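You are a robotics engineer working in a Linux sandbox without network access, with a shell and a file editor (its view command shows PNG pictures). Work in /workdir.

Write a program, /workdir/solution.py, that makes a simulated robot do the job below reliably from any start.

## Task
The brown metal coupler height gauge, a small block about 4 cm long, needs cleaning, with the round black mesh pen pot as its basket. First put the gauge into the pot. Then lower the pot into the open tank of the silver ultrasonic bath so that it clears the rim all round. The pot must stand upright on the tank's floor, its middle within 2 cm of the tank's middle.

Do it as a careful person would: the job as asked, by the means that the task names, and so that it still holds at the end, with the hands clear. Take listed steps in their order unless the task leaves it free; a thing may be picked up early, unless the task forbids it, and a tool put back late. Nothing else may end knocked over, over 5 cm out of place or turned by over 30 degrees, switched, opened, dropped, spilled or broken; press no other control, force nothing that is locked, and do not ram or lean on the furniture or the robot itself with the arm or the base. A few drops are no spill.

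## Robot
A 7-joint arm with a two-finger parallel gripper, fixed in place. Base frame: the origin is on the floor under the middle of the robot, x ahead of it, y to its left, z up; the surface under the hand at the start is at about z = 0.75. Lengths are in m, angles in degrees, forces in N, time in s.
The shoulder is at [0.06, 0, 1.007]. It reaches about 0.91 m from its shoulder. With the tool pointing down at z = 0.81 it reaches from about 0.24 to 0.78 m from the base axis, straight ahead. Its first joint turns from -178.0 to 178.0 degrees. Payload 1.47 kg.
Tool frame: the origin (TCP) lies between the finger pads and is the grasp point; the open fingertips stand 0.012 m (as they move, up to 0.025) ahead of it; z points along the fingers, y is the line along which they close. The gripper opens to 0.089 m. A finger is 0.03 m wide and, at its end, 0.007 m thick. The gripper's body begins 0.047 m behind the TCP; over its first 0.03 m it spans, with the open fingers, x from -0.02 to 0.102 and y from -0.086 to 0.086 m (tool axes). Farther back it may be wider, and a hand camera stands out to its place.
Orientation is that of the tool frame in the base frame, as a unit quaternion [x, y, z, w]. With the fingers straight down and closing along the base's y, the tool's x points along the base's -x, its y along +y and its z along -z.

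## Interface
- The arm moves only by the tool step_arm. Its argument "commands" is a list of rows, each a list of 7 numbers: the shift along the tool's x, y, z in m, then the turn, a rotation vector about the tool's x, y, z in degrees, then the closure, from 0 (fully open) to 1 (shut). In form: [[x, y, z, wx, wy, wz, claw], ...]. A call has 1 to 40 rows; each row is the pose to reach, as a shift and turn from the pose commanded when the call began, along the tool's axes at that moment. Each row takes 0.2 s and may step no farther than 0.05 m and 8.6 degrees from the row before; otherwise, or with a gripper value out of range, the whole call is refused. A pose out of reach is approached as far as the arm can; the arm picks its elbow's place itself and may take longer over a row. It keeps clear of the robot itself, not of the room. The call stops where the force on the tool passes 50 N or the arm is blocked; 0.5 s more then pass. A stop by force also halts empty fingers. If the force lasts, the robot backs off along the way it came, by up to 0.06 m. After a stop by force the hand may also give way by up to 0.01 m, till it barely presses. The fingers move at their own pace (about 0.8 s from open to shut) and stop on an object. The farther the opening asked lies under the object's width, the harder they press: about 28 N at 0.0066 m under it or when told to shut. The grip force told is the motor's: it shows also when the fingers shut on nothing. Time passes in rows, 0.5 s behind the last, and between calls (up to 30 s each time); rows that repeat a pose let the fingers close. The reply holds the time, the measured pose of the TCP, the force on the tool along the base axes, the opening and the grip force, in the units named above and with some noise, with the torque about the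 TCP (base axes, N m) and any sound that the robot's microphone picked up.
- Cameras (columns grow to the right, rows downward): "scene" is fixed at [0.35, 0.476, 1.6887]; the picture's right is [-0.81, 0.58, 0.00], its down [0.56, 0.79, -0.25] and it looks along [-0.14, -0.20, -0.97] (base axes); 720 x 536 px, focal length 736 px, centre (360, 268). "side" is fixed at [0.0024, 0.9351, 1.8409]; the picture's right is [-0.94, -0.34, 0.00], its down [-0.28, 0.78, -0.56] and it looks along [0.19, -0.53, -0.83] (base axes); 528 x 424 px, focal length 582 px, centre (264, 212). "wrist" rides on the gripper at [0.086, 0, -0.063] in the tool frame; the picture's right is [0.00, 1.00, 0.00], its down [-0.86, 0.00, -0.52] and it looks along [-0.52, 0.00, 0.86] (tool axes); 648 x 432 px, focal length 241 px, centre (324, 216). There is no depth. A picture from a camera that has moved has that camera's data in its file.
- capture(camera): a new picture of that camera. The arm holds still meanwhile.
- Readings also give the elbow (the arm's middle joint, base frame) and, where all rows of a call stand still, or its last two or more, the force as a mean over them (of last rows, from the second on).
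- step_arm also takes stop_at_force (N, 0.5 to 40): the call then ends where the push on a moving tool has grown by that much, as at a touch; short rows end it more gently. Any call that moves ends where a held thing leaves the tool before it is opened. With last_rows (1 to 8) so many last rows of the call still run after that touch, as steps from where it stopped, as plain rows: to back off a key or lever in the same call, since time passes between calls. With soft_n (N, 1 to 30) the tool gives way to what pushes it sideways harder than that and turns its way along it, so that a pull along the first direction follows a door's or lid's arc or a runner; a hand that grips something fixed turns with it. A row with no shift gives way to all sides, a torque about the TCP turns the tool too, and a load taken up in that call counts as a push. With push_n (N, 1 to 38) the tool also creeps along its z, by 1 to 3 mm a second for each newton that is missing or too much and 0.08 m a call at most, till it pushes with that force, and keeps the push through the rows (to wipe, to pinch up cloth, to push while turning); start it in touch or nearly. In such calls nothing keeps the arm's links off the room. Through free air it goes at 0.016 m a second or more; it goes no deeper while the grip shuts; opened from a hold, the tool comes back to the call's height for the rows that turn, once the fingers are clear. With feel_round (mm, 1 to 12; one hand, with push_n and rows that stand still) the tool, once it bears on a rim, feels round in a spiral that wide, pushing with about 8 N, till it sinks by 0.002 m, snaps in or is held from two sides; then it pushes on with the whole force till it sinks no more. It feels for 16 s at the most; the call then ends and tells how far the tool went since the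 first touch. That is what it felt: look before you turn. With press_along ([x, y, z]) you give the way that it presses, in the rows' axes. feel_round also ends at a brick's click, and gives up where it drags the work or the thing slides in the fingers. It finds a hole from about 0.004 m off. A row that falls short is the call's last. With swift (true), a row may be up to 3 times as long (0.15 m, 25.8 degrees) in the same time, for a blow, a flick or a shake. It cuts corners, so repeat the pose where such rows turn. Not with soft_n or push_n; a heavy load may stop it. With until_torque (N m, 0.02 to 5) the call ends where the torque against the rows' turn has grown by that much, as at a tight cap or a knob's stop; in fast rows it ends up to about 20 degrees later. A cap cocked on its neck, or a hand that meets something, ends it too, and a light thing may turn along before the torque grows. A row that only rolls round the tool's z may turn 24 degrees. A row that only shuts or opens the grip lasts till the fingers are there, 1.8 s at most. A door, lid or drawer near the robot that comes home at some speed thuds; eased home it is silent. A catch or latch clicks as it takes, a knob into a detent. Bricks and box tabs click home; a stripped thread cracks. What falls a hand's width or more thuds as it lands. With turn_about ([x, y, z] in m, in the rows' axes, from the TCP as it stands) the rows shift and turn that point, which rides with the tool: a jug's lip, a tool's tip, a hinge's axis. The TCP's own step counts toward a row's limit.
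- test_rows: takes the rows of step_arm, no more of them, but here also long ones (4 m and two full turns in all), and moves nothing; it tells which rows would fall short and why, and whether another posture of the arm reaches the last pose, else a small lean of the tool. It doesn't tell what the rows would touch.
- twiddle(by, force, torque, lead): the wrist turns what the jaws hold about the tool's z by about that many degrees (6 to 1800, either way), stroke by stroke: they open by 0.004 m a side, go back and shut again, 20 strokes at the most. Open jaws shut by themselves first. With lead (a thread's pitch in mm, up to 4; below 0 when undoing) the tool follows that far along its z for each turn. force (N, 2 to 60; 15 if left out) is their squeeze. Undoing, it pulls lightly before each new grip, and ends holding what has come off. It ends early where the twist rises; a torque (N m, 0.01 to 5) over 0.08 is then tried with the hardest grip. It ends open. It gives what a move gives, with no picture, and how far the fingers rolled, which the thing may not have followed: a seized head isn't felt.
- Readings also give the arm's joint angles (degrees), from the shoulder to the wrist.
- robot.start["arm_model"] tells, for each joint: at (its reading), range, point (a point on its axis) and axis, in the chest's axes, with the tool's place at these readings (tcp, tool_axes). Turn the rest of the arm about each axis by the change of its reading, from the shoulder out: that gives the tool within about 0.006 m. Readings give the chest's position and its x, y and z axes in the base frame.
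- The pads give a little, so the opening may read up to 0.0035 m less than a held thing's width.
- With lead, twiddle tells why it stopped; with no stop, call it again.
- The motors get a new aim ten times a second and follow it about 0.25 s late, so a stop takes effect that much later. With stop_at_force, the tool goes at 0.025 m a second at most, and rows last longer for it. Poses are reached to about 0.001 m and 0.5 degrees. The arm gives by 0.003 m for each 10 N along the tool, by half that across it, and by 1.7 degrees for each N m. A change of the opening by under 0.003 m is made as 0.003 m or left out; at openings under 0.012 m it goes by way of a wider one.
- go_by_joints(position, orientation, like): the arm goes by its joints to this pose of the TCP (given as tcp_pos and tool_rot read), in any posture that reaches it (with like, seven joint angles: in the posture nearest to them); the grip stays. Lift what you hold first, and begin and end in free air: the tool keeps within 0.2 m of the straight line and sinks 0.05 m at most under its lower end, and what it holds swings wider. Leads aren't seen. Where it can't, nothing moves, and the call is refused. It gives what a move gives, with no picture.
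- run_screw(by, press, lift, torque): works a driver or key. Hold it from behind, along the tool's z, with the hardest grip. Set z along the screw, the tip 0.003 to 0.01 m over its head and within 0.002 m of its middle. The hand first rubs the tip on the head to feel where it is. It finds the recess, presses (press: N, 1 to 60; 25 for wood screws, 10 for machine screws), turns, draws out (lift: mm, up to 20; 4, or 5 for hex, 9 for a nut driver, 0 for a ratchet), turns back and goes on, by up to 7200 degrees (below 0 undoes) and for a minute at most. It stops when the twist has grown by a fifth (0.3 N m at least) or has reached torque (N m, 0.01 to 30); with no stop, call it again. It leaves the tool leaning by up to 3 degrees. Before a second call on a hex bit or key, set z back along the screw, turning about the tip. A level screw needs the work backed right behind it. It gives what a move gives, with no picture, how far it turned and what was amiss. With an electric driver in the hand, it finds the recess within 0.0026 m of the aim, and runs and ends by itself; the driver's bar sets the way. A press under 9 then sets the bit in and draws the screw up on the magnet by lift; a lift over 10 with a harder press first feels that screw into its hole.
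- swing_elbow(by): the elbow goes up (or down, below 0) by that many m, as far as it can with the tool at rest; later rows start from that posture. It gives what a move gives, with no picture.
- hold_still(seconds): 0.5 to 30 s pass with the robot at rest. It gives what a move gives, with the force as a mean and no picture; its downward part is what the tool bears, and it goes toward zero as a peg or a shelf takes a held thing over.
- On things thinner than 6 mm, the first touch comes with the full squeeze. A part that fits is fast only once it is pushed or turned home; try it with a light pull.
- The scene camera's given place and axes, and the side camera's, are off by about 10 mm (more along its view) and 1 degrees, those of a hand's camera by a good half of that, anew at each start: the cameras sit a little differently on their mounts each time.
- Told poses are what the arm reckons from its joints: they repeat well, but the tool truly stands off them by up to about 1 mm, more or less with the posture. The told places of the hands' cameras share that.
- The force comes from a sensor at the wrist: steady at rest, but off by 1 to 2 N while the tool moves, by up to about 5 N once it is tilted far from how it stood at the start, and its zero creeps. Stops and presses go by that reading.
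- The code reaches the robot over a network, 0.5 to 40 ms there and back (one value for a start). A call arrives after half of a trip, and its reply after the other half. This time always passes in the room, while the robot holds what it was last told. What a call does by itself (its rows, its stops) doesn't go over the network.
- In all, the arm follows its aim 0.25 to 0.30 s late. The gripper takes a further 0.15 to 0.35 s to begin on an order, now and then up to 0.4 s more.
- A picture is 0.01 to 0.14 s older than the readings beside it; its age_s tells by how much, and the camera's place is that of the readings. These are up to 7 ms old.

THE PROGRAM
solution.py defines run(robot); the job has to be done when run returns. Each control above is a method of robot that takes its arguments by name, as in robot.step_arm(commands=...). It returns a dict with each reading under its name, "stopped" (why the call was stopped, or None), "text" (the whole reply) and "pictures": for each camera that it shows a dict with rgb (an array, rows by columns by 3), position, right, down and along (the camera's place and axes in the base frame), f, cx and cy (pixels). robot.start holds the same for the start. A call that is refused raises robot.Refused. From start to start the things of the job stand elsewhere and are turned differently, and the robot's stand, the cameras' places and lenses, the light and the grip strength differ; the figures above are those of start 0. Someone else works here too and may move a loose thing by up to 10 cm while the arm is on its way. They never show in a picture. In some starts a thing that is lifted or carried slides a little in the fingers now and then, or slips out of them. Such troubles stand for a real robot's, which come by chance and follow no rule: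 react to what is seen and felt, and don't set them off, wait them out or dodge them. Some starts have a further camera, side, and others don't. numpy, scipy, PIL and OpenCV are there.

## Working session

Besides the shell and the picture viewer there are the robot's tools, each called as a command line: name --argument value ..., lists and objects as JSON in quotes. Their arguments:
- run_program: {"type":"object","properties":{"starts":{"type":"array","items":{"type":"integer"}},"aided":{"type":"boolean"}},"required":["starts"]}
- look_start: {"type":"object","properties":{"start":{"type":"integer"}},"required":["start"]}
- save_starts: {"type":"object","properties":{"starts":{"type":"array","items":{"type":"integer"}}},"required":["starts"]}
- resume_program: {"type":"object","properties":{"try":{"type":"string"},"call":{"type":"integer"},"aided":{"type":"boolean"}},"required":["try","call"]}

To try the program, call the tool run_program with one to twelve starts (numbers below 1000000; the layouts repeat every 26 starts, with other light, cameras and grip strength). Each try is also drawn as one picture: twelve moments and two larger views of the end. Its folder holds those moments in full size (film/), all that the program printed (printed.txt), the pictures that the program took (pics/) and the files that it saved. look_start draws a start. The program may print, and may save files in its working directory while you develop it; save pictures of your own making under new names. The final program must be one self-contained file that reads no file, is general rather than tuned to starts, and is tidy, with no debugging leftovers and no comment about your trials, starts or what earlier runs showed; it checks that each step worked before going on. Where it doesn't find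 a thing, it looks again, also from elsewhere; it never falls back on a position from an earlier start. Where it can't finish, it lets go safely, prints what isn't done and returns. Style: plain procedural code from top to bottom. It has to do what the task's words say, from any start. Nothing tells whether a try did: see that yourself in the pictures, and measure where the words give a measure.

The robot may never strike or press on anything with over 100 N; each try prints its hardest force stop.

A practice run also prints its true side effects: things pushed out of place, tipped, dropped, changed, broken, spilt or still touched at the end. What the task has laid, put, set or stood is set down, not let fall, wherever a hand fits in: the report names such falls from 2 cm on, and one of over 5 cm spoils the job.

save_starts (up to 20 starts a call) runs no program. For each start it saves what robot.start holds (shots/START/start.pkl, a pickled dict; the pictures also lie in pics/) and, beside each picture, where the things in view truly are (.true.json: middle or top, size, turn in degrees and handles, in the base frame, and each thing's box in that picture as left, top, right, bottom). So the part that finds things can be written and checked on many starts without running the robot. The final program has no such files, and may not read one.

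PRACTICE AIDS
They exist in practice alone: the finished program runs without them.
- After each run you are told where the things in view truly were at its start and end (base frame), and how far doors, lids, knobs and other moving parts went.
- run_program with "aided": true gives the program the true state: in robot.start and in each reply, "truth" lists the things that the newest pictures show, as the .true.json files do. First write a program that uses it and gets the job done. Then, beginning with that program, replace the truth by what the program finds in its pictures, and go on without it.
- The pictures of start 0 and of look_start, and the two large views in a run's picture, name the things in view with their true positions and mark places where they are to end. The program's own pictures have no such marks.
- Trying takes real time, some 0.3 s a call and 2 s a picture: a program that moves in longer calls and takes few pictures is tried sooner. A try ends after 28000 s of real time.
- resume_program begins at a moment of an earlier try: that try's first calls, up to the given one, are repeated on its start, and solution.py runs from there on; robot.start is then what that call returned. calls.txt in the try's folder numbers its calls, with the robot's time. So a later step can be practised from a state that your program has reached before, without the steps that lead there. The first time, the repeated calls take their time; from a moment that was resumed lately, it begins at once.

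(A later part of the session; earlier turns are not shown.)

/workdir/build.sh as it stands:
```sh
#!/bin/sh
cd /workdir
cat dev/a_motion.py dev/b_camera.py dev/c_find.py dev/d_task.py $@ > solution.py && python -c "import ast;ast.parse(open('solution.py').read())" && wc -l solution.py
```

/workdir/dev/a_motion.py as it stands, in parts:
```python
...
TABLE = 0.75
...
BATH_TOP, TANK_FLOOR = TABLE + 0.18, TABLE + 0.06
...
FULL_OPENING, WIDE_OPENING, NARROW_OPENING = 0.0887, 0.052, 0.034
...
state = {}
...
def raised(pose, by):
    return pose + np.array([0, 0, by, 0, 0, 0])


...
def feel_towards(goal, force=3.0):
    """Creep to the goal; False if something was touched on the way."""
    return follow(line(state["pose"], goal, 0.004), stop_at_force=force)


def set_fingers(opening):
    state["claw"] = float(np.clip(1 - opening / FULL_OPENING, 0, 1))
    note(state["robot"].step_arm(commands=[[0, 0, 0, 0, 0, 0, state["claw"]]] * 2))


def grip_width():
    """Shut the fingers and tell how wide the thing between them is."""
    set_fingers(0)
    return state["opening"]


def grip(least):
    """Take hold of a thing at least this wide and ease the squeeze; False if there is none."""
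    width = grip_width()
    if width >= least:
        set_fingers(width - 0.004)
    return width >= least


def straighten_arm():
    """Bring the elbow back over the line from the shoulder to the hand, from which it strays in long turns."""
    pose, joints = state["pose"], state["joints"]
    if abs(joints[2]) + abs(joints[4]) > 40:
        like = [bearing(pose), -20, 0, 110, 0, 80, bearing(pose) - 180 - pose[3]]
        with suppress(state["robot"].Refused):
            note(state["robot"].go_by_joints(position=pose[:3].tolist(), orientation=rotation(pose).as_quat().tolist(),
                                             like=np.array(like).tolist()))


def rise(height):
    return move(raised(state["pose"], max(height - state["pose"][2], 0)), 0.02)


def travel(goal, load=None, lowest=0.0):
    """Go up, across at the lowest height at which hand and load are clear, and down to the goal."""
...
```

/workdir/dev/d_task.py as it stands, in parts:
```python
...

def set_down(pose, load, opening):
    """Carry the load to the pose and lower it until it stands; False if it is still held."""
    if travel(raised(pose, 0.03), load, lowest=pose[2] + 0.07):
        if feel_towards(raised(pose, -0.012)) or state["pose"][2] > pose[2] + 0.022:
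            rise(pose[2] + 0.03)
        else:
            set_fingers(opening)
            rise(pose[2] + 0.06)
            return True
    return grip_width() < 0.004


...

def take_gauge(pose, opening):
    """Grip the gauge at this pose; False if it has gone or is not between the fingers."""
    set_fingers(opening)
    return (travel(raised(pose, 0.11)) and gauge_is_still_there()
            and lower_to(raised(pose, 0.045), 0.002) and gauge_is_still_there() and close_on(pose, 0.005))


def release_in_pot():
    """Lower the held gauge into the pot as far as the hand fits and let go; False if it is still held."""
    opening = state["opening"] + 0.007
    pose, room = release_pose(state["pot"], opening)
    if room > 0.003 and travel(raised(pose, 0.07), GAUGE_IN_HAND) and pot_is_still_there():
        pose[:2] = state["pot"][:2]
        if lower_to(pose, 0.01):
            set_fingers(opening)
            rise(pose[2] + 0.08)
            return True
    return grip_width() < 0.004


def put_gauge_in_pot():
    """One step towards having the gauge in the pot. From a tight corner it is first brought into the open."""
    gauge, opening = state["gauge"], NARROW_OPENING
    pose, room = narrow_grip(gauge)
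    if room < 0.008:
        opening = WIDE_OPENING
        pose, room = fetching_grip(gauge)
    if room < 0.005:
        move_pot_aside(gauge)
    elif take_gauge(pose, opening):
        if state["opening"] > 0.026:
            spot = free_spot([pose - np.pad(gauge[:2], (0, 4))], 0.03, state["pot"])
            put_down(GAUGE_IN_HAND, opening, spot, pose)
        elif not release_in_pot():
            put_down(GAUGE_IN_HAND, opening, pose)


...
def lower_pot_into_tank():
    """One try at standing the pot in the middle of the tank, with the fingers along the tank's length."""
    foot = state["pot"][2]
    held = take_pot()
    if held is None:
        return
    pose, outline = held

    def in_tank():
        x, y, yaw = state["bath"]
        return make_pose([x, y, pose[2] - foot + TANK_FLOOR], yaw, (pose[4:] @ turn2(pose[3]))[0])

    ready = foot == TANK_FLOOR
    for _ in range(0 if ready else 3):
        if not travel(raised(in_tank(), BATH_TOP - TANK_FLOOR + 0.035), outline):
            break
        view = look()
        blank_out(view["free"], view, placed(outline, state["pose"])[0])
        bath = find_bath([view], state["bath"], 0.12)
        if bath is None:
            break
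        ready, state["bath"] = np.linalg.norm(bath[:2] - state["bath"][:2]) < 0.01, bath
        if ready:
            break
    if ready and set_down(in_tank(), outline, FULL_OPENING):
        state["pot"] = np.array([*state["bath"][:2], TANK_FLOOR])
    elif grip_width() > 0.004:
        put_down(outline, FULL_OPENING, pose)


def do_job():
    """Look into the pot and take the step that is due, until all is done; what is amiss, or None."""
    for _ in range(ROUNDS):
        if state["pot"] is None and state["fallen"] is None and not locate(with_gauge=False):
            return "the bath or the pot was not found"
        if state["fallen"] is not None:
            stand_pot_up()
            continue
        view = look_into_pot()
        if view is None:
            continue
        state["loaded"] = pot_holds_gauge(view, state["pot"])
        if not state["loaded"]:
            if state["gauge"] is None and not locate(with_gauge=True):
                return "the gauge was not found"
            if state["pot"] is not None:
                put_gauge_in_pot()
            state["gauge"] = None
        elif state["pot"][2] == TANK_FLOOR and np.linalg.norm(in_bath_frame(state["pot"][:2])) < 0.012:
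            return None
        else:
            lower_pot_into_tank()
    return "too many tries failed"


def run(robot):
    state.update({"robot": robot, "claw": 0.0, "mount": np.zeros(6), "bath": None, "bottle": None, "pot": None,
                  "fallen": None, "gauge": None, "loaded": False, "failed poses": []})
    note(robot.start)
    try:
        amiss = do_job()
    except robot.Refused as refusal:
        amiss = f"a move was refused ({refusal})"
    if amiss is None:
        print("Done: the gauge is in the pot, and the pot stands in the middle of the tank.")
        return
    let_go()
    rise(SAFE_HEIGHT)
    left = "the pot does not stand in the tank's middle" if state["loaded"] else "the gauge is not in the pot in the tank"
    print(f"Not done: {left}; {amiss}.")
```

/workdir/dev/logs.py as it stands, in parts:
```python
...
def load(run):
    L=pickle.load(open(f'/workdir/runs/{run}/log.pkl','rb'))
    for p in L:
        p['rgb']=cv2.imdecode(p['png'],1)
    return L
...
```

```bash
cd /workdir && grep -vE "find_b|find_pot|look_into" runs/021_start34/trace.txt | cut -c1-170 | head -40
```

```text
  find_fallen_pot [0.302, 0.508, 80.0] | t160 [0.27, 0.44, 1.1, -169.445, 0.093, 0.239] 0.0336 F 0.0 j [53, 12, 0, 54] 
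  find_gauge None | t160 [0.27, 0.44, 1.1, -169.445, 0.093, 0.239] 0.0336 F 0.0 j [53, 12, 0, 54] 
locate True | t160 [0.27, 0.44, 1.1, -169.445, 0.093, 0.239] 0.0336 F 0.0 j [53, 12, 0, 54] 
  fallen_grip ([0.3, 0.508, 0.793, -97.392, 30.234, 5.271],0.007) | t160 [0.27, 0.44, 1.1, -169.445, 0.093, 0.239] 0.0336 F 0.0 j [53, 12, 0, 54] 
  travel True | t180 [0.255, 0.5, 0.871, -97.483, 30.107, 5.428] 0.0888 F 0.2 j [63, 14, -49, 30] 
    lower_to True | t185 [0.3, 0.508, 0.793, -97.237, 30.498, 5.223] 0.0888 F 0.1 j [62, 9, -60, 37] 
    grip True | t188 [0.3, 0.508, 0.793, -97.237, 30.498, 5.223] 0.0773 F 11.0 j [62, 9, -60, 37] 
  close_on True | t188 [0.3, 0.508, 0.793, -97.237, 30.498, 5.223] 0.0773 F 11.0 j [62, 9, -60, 37] 
  free_spot [0.258, 0.497, 0.794, -270.073, 0.825, -10.0] | t188 [0.3, 0.508, 0.793, -97.237, 30.498, 5.223] 0.0773 F 11.0 j [62, 9, -60, 37] 
      travel True | t202 [0.259, 0.496, 0.824, -270.0, 0.893, -10.146] 0.0773 F 9.8 j [67, 3, -7, 164] 
   STOP stopped in row 4: the force on the tool changed by as much as was asked; the commanded pose now lies [0.258, 0.497, 0.815, -270.081, 0.885, -9.979] [0.2, 0.1, 0.0
    set_down True | t206 [0.258, 0.496, 0.854, -270.081, 0.885, -9.979] 0.0888 F 0.0 j [67, 3, -6, 163] 
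  put_down None | t206 [0.258, 0.496, 0.854, -270.081, 0.885, -9.979] 0.0888 F 0.0 j [67, 3, -6, 163] 
stand_pot_up None | t206 [0.258, 0.496, 0.854, -270.081, 0.885, -9.979] 0.0888 F 0.0 j [67, 3, -6, 163] 
  find_fallen_pot [0.257, 0.493, -90.0] | t236 [0.269, 0.44, 1.1, -169.217, 0.0, 0.0] 0.0344 F 0.0 j [58, 7, 0, 54] 
  find_gauge None | t236 [0.269, 0.44, 1.1, -169.217, 0.0, 0.0] 0.0344 F 0.0 j [58, 7, 0, 54] 
locate True | t236 [0.269, 0.44, 1.1, -169.217, 0.0, 0.0] 0.0344 F 0.0 j [58, 7, 0, 54] 
  fallen_grip ([0.257, 0.457, 0.793, -270.0, -0.0, 34.0],0.017) | t236 [0.269, 0.44, 1.1, -169.217, 0.0, 0.0] 0.0344 F 0.0 j [58, 7, 0, 54] 
  travel True | t258 [0.257, 0.407, 0.868, -269.661, -0.101, 34.05] 0.0888 F 0.1 j [68, -2, 71, 89] 
    lower_to True | t263 [0.257, 0.456, 0.794, -270.17, 0.215, 34.05] 0.0888 F 0.1 j [69, 1, 101, 62] 
    grip True | t266 [0.257, 0.456, 0.793, -270.423, 0.125, 33.871] 0.0784 F 10.8 j [69, 1, 100, 63] 
  close_on True | t266 [0.257, 0.456, 0.793, -270.423, 0.125, 33.871] 0.0784 F 10.8 j [69, 1, 100, 63] 
  free_spot [0.244, 0.499, 0.835, -240.0, 28.0, -48.497] | t266 [0.257, 0.456, 0.793, -270.423, 0.125, 33.871] 0.0784 F 10.8 j [69, 1, 100, 63] 
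      travel True | t275 [0.244, 0.498, 0.865, -239.989, 27.921, -48.768] 0.0773 F 9.0 j [86, -3, -30, 142] 
   STOP stopped in row 7: the force on the tool changed by as much as was asked; the commanded pose now lies [0.245, 0.499, 0.847, -239.989, 28.081, -48.719] [0.9, -0.1, 
    set_down True | t280 [0.244, 0.499, 0.896, -239.989, 28.081, -48.719] 0.0888 F 0.1 j [86, -4, -30, 140] 
  put_down None | t280 [0.244, 0.499, 0.896, -239.989, 28.081, -48.719] 0.0888 F 0.1 j [86, -4, -30, 140] 
stand_pot_up None | t280 [0.244, 0.499, 0.896, -239.989, 28.081, -48.719] 0.0888 F 0.1 j [86, -4, -30, 140] 
  find_gauge None | t310 [0.27, 0.44, 1.1, -169.217, -0.082, -0.353] 0.0339 F 0.0 j [57, 7, 0, 54] 
locate True | t310 [0.27, 0.44, 1.1, -169.217, -0.082, -0.353] 0.0339 F 0.0 j [57, 7, 0, 54] 
  travel True | t321 [0.196, 0.455, 0.945, -165.277, 14.78, 3.995] 0.0339 F 0.1 j [62, 17, -17, 74] 
      truth g [0.251, 0.486, 0.76] 148.0 0 p [0.26, 0.472, 0.799] 0
pot_holds_gauge True | t321 [0.196, 0.455, 0.945, -165.277, 14.78, 3.995] 0.0339 F 0.1 j [62, 17, -17, 74] 
    pot_grip ([0.261, 0.472, 0.835, -130.0, 0.0, 0.0],0.016) | t321 [0.196, 0.455, 0.945, -165.277, 14.78, 3.995] 0.0339 F 0.1 j [62, 17, -17, 74] 
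    travel True | t326 [0.261, 0.472, 0.895, -129.945, -0.062, -0.408] 0.0888 F 0.0 j [61, 6, -2, 18] 
      truth g [0.251, 0.486, 0.76] 148.0 0 p [0.26, 0.472, 0.799] 0
    pot_is_still_there True | t326 [0.261, 0.472, 0.895, -129.945, -0.062, -0.408] 0.0888 F 0.0 j [61, 6, -2, 18] 
      lower_to True | t330 [0.26, 0.473, 0.836, -130.098, -0.249, 0.263] 0.0888 F 0.1 j [61, 7, -2, 19] 
      grip True | t333 [0.26, 0.473, 0.836, -130.098, -0.193, 0.415] 0.0801 F 11.0 j [61, 7, -2, 19] 
    close_on True | t333 [0.26, 0.473, 0.836, -130.098, -0.193, 0.415] 0.0801 F 11.0 j [61, 7, -2, 19] 
```

View /workdir/runs/021_start34/film.png

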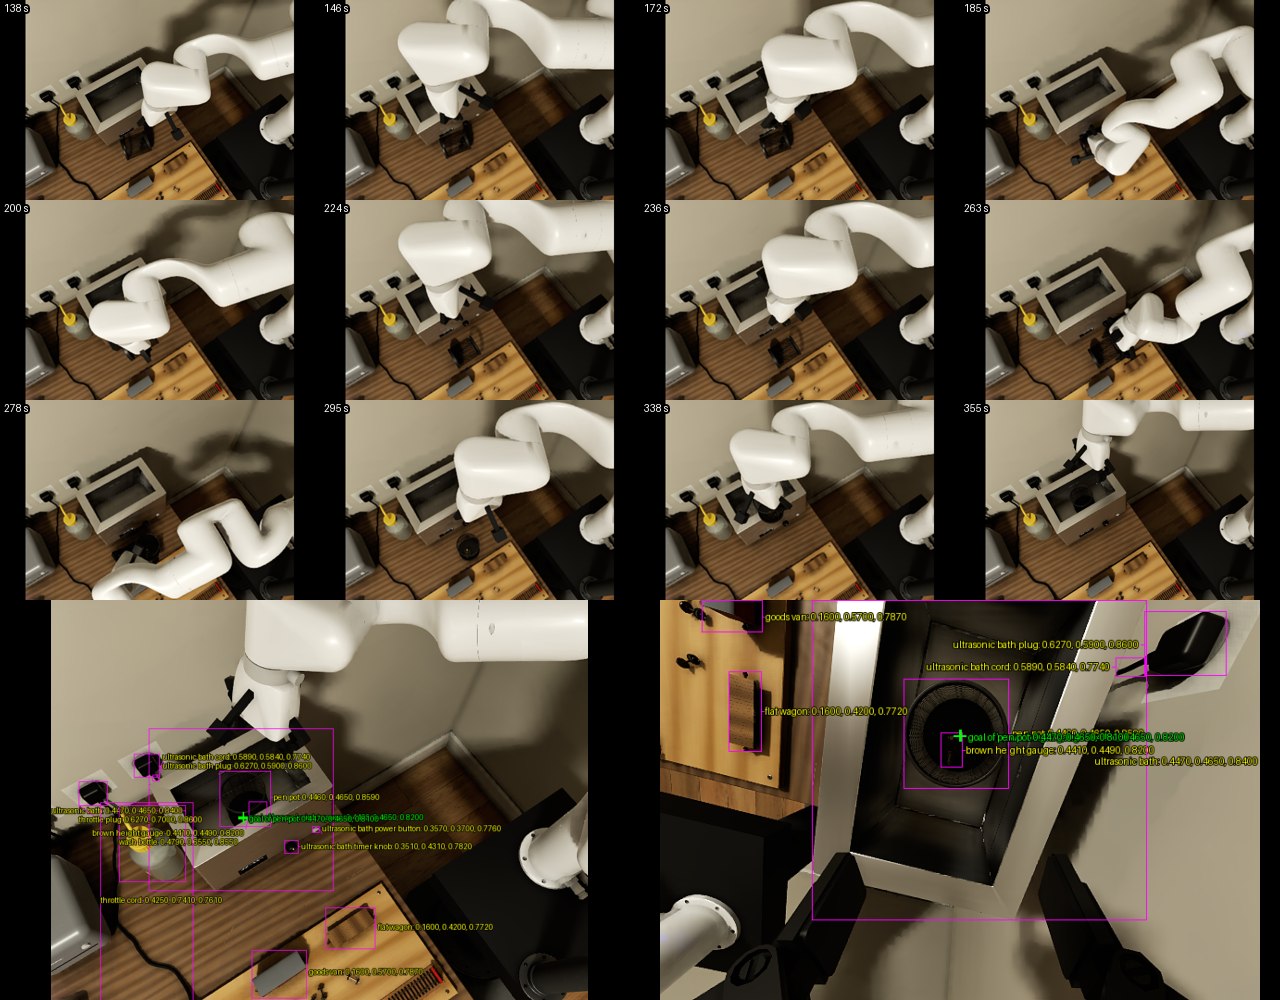

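```bash
cd /workdir && grep -h "STOP.*force on" runs/02[01]_*/trace.txt | sed -e 's/stopped in row/row/; s/the force on the tool changed by as much as was asked; the commanded pose now lie//' | cut -c1-150; grep -h "truth" runs/020_start39/trace.txt | tail -2
```

```text
   STOP row 8: s [0.446, 0.466, 0.904, 0.573, -0.115, -0.001] [-0.3, 0.0, -1.3]
   STOP row 8: s [0.497, 0.515, 0.904, 0.459, 6.88, 0.142] [0.1, 0.0, 0.1]
   STOP row 9: s [0.393, 0.358, 0.898, 6.652, 0.229, 0.013] [-0.1, 0.0, 0.4]
   STOP row 10:  [0.497, 0.515, 0.895, 0.0, -0.115, 0.115] [-0.1, 0.0, 0.1]
   STOP row 10:  [0.521, 0.454, 0.895, -1.833, 0.004, 0.229] [-0.2, -0.1, 0.2]
   STOP row 10:  [0.446, 0.416, 0.897, 0.0, 6.767, 0.229] [-0.1, -0.2, 0.4]
   STOP row 10:  [0.448, 0.465, 0.895, -0.115, -0.229, 0.0] [0.2, 0.6, 0.0]
   STOP row 10:  [0.453, 0.383, 0.896, -21.563, -0.225, 0.043] [0.3, 0.3, 0.2]
   STOP row 12:  [0.236, 0.635, 0.784, -72.569, 1.446, -4.618] [0.4, 0.4, 0.4]
   STOP row 9: s [0.472, 0.406, 0.899, -11.706, 0.126, 0.102] [0.2, 0.1, 0.3]
   STOP row 10:  [0.496, 0.463, 0.895, 0.458, 0.0, 0.0] [-0.1, -0.2, -0.5]
   STOP row 8: s [0.448, 0.466, 0.902, 0.229, 0.0, 0.0] [0.7, 0.8, 0.5]
   STOP row 10:  [0.445, 0.515, 0.896, 0.458, 0.0, 0.0] [0.1, -0.2, 0.3]
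   STOP row 4: s [0.258, 0.497, 0.815, -270.081, 0.885, -9.979] [0.2, 0.1, 0.0]
   STOP row 7: s [0.245, 0.499, 0.847, -239.989, 28.081, -48.719] [0.9, -0.1, 0.3]
   STOP row 10:  [0.447, 0.465, 0.896, 0.344, 0.115, -0.114] [0.6, 0.6, 0.1]
      truth g [0.438, 0.46, 0.974] 6.0 0 p [0.446, 0.465, 1.013] 0
      truth g [0.439, 0.46, 0.82] 8.0 0 p [0.447, 0.466, 0.859] 0
```

```bash
cd /workdir && for s in 14 24 26 37 29; do grep -hE "truth|travel" runs/020_start$s/trace.txt | tail -6 | head -3 | cut -c1-100; done; cat > dev/t_q.py <<'E'
import pickle
r=pickle.load(open('/workdir/shots/0/start.pkl','rb'))
print([k for k in r])
E
python dev/t_q.py
```

```text
      truth g [0.255, 0.373, 0.76] 128.0 0 p [0.253, 0.376, 0.799] 0
  travel True | t90 [0.446, 0.466, 1.05, -0.229, 0.115, -0.0] 0.0788 F 6.4 j [38, 19, -9, -125] 
      truth g [0.444, 0.463, 0.97] 35.0 0 p [0.447, 0.465, 1.009] 0
      truth g [0.343, 0.51, 0.76] -12.0 0 p [0.342, 0.51, 0.799] 0
  travel True | t86 [0.495, 0.516, 1.05, 0.115, 7.795, 0.581] 0.078 F 12.0 j [49, 8, -12, -126] 
      truth g [0.496, 0.516, 0.976] -12.0 1 p [0.495, 0.516, 1.014] 1
      truth g [0.221, 0.397, 0.76] 68.0 0 p [0.22, 0.393, 0.799] 0
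  travel True | t137 [0.394, 0.359, 1.05, 6.188, 0.114, 0.006] 0.08 F 12.2 j [52, -4, 0, -139] 
      truth g [0.394, 0.363, 0.972] 108.0 0 p [0.395, 0.36, 1.011] 0
      truth g [0.256, 0.558, 0.76] 82.0 0 p [0.254, 0.555, 0.799] 0
  travel True | t304 [0.47, 0.406, 1.05, -12.174, -0.126, -0.102] 0.079 F 7.5 j [21, 31, -12, -116] 
      truth g [0.468, 0.408, 0.972] 166.0 0 p [0.471, 0.406, 1.01] 0
      truth g [0.32, 0.444, 0.76] -99.0 0 p [0.319, 0.437, 0.799] 0
  travel True | t84 [0.497, 0.516, 1.051, 0.0, 3.897, 4.355] 0.0787 F 12.0 j [49, 3, -2, -130] 
      truth g [0.502, 0.529, 0.977] -89.0 6 p [0.499, 0.518, 1.015] 6
['stopped', 'text', 'time_s', 'tcp_pos', 'tool_rot', 'ft_force', 'ft_torque', 'gripper_width', 'grasp_force', 'joint angles', 'elbow', 'chest position', 'chest axes', 'pictures', 'arm_model']
```

```bash
cd /workdir && python - <<'E'
p='dev/d_task.py'; s=open(p).read()
i=s.index('def set_down'); j=s.index('def take_gauge')
s=s[:i]+'''def still_held():
    return grip(0.004)


def set_down(pose, load, opening):
    """Carry the load to the pose, lower it until it stands and let go; False if it was lost or found no stand.
    A touch that comes early is felt for once more."""
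    if not travel(raised(pose, 0.03), load, lowest=pose[2] + 0.07):
        return False
    stands = not feel_towards(raised(pose, -0.012))
    if stands and state["pose"][2] > pose[2] + 0.006:
        stands = not feel_towards(raised(pose, -0.012))
    stands = stands and state["pose"][2] < pose[2] + 0.022
    if stands:
        set_fingers(opening)
    rise(pose[2] + 0.06)
    return stands


def let_go():
    """Lower whatever is held onto what is under it, and free the hand."""
    if still_held():
        feel_towards(raised(state["pose"], TABLE + 0.02 - state["pose"][2]))
        set_fingers(state["opening"] + 0.011)


def put_down(load, opening, *poses):
    """Set the load down at the first of these poses that serves, or else where it is."""
    if not any(set_down(pose, load, opening) or not still_held() for pose in poses if pose is not None):
        let_go()


'''+s[j:]
s=s.replace('''            rise(pose[2] + 0.08)
            return True
    return grip_width() < 0.004
''','''            rise(pose[2] + 0.08)
            return True
    return False
''')
s=s.replace('''and let go; False if it is still held."""
    opening = state["opening"] + 0.007''','''and let go; False if it did not get there."""
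    opening = state["opening"] + 0.007''')
s=s.replace("        elif not release_in_pot():\n","        elif not release_in_pot() and still_held():\n")
s=s.replace('''    if ready and set_down(in_tank(), outline, FULL_OPENING):
        state["pot"] = np.array([*state["bath"][:2], TANK_FLOOR])
    elif grip_width() > 0.004:
''','''    state["seated"] = ready and set_down(in_tank(), outline, FULL_OPENING)
    if state["seated"]:
        state["pot"] = np.array([*state["bath"][:2], TANK_FLOOR])
    elif still_held():
''')
s=s.replace('''elif state["pot"][2] == TANK_FLOOR and np.linalg.norm''','''elif state["seated"] and np.linalg.norm''')
s=s.replace('''"loaded": False, "failed poses"''','''"loaded": False, "seated": False, "failed poses"''')
open(p,'w').write(s)
p='dev/a_motion.py'; s=open(p).read()
i=s.index('def grip_width'); j=s.index('def straighten_arm')
s=s[:i]+'''def grip(least):
    """Take hold of a thing at least this wide and ease the squeeze; False if there is none."""
    set_fingers(0)
    width = state["opening"]
    if width >= least:
        set_fingers(width - 0.004)
    return width >= least


'''+s[j:]
open(p,'w').write(s)
E
grep -n grip_width dev/[a-d]_*.py; ./build.sh dev/trace.py
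```

```text
1022 solution.py
```

resume_program --try "013_start33" --call 39 --aided true

```text
start 33: the program ran to its end; ended at 154 s after 32 calls; force stops 0; side effects: none; picture: runs/022_start33/film.png
truly, at the start (base frame, m): brown height gauge middle [0.258, 0.547, 0.756], turned -61.0 degrees; pen pot middle [0.291, 0.345, 0.799], turned 153.0 degrees; bath top [0.447, 0.415, 0.81], turned -90.0 degrees; wheelset middle [0.084, 0.415, 0.768], turned -59.0 degrees; flat wagon middle [0.16, 0.37, 0.772], turned -90.0 degrees; wheelset middle [0.094, 0.474, 0.768], turned -102.0 degrees; wheelset middle [0.086, 0.492, 0.768], turned -86.0 degrees; goods van middle [0.16, 0.52, 0.787], turned -90.0 degrees; track rubber middle [-0.13, 0.41, 0.76], turned -75.0 degrees; open wagon middle [0.01, 0.63, 0.785], turned -90.0 degrees
truly, at the end (base frame, m): brown height gauge middle [0.441, 0.437, 0.82], turned -174.0 degrees; pen pot middle [0.448, 0.416, 0.859], turned 157.0 degrees; bath top [0.447, 0.415, 0.81], turned -90.0 degrees; ultrasonic bath middle [0.447, 0.415, 0.84], turned -90.0 degrees; ultrasonic bath plug middle [0.627, 0.54, 0.86], turned -90.0 degrees; wash bottle middle [0.479, 0.605, 0.855], turned 180.0 degrees; ultrasonic bath cord middle [0.589, 0.534, 0.774]; flat wagon middle [0.16, 0.37, 0.772], turned -90.0 degrees; goods van middle [0.16, 0.52, 0.787], turned -90.0 degrees; throttle cord middle [0.424, 0.691, 0.761]
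truly, parts that move: ultrasonic bath timer knob turns from 0 (shut) to 270 (open) degrees: 0 at the start, 0 to 0 on the way, 0 at the end; ultrasonic bath power button slides from 0 (shut) to 2 (open) mm: -0 at the start, -0 to -0 on the way, -0 at the end; throttle power key slides from 0 (shut) to 2 (open) mm: -0 at the start, -0 to -0 on the way, -0 at the end; direction slider slides from 0 (shut) to 18 (open) mm: 18 at the start, 18 to 18 on the way, 18 at the end; label printer power button slides from 0 (shut) to 2 (open) mm: -0 at the start, -0 to -0 on the way, -0 at the end; speed knob turns from 0 (shut) to 270 (open) degrees: 0 at the start, 0 to 0 on the way, 0 at the end
Done: the gauge is in the pot, and the pot stands in the middle of the tank.
```

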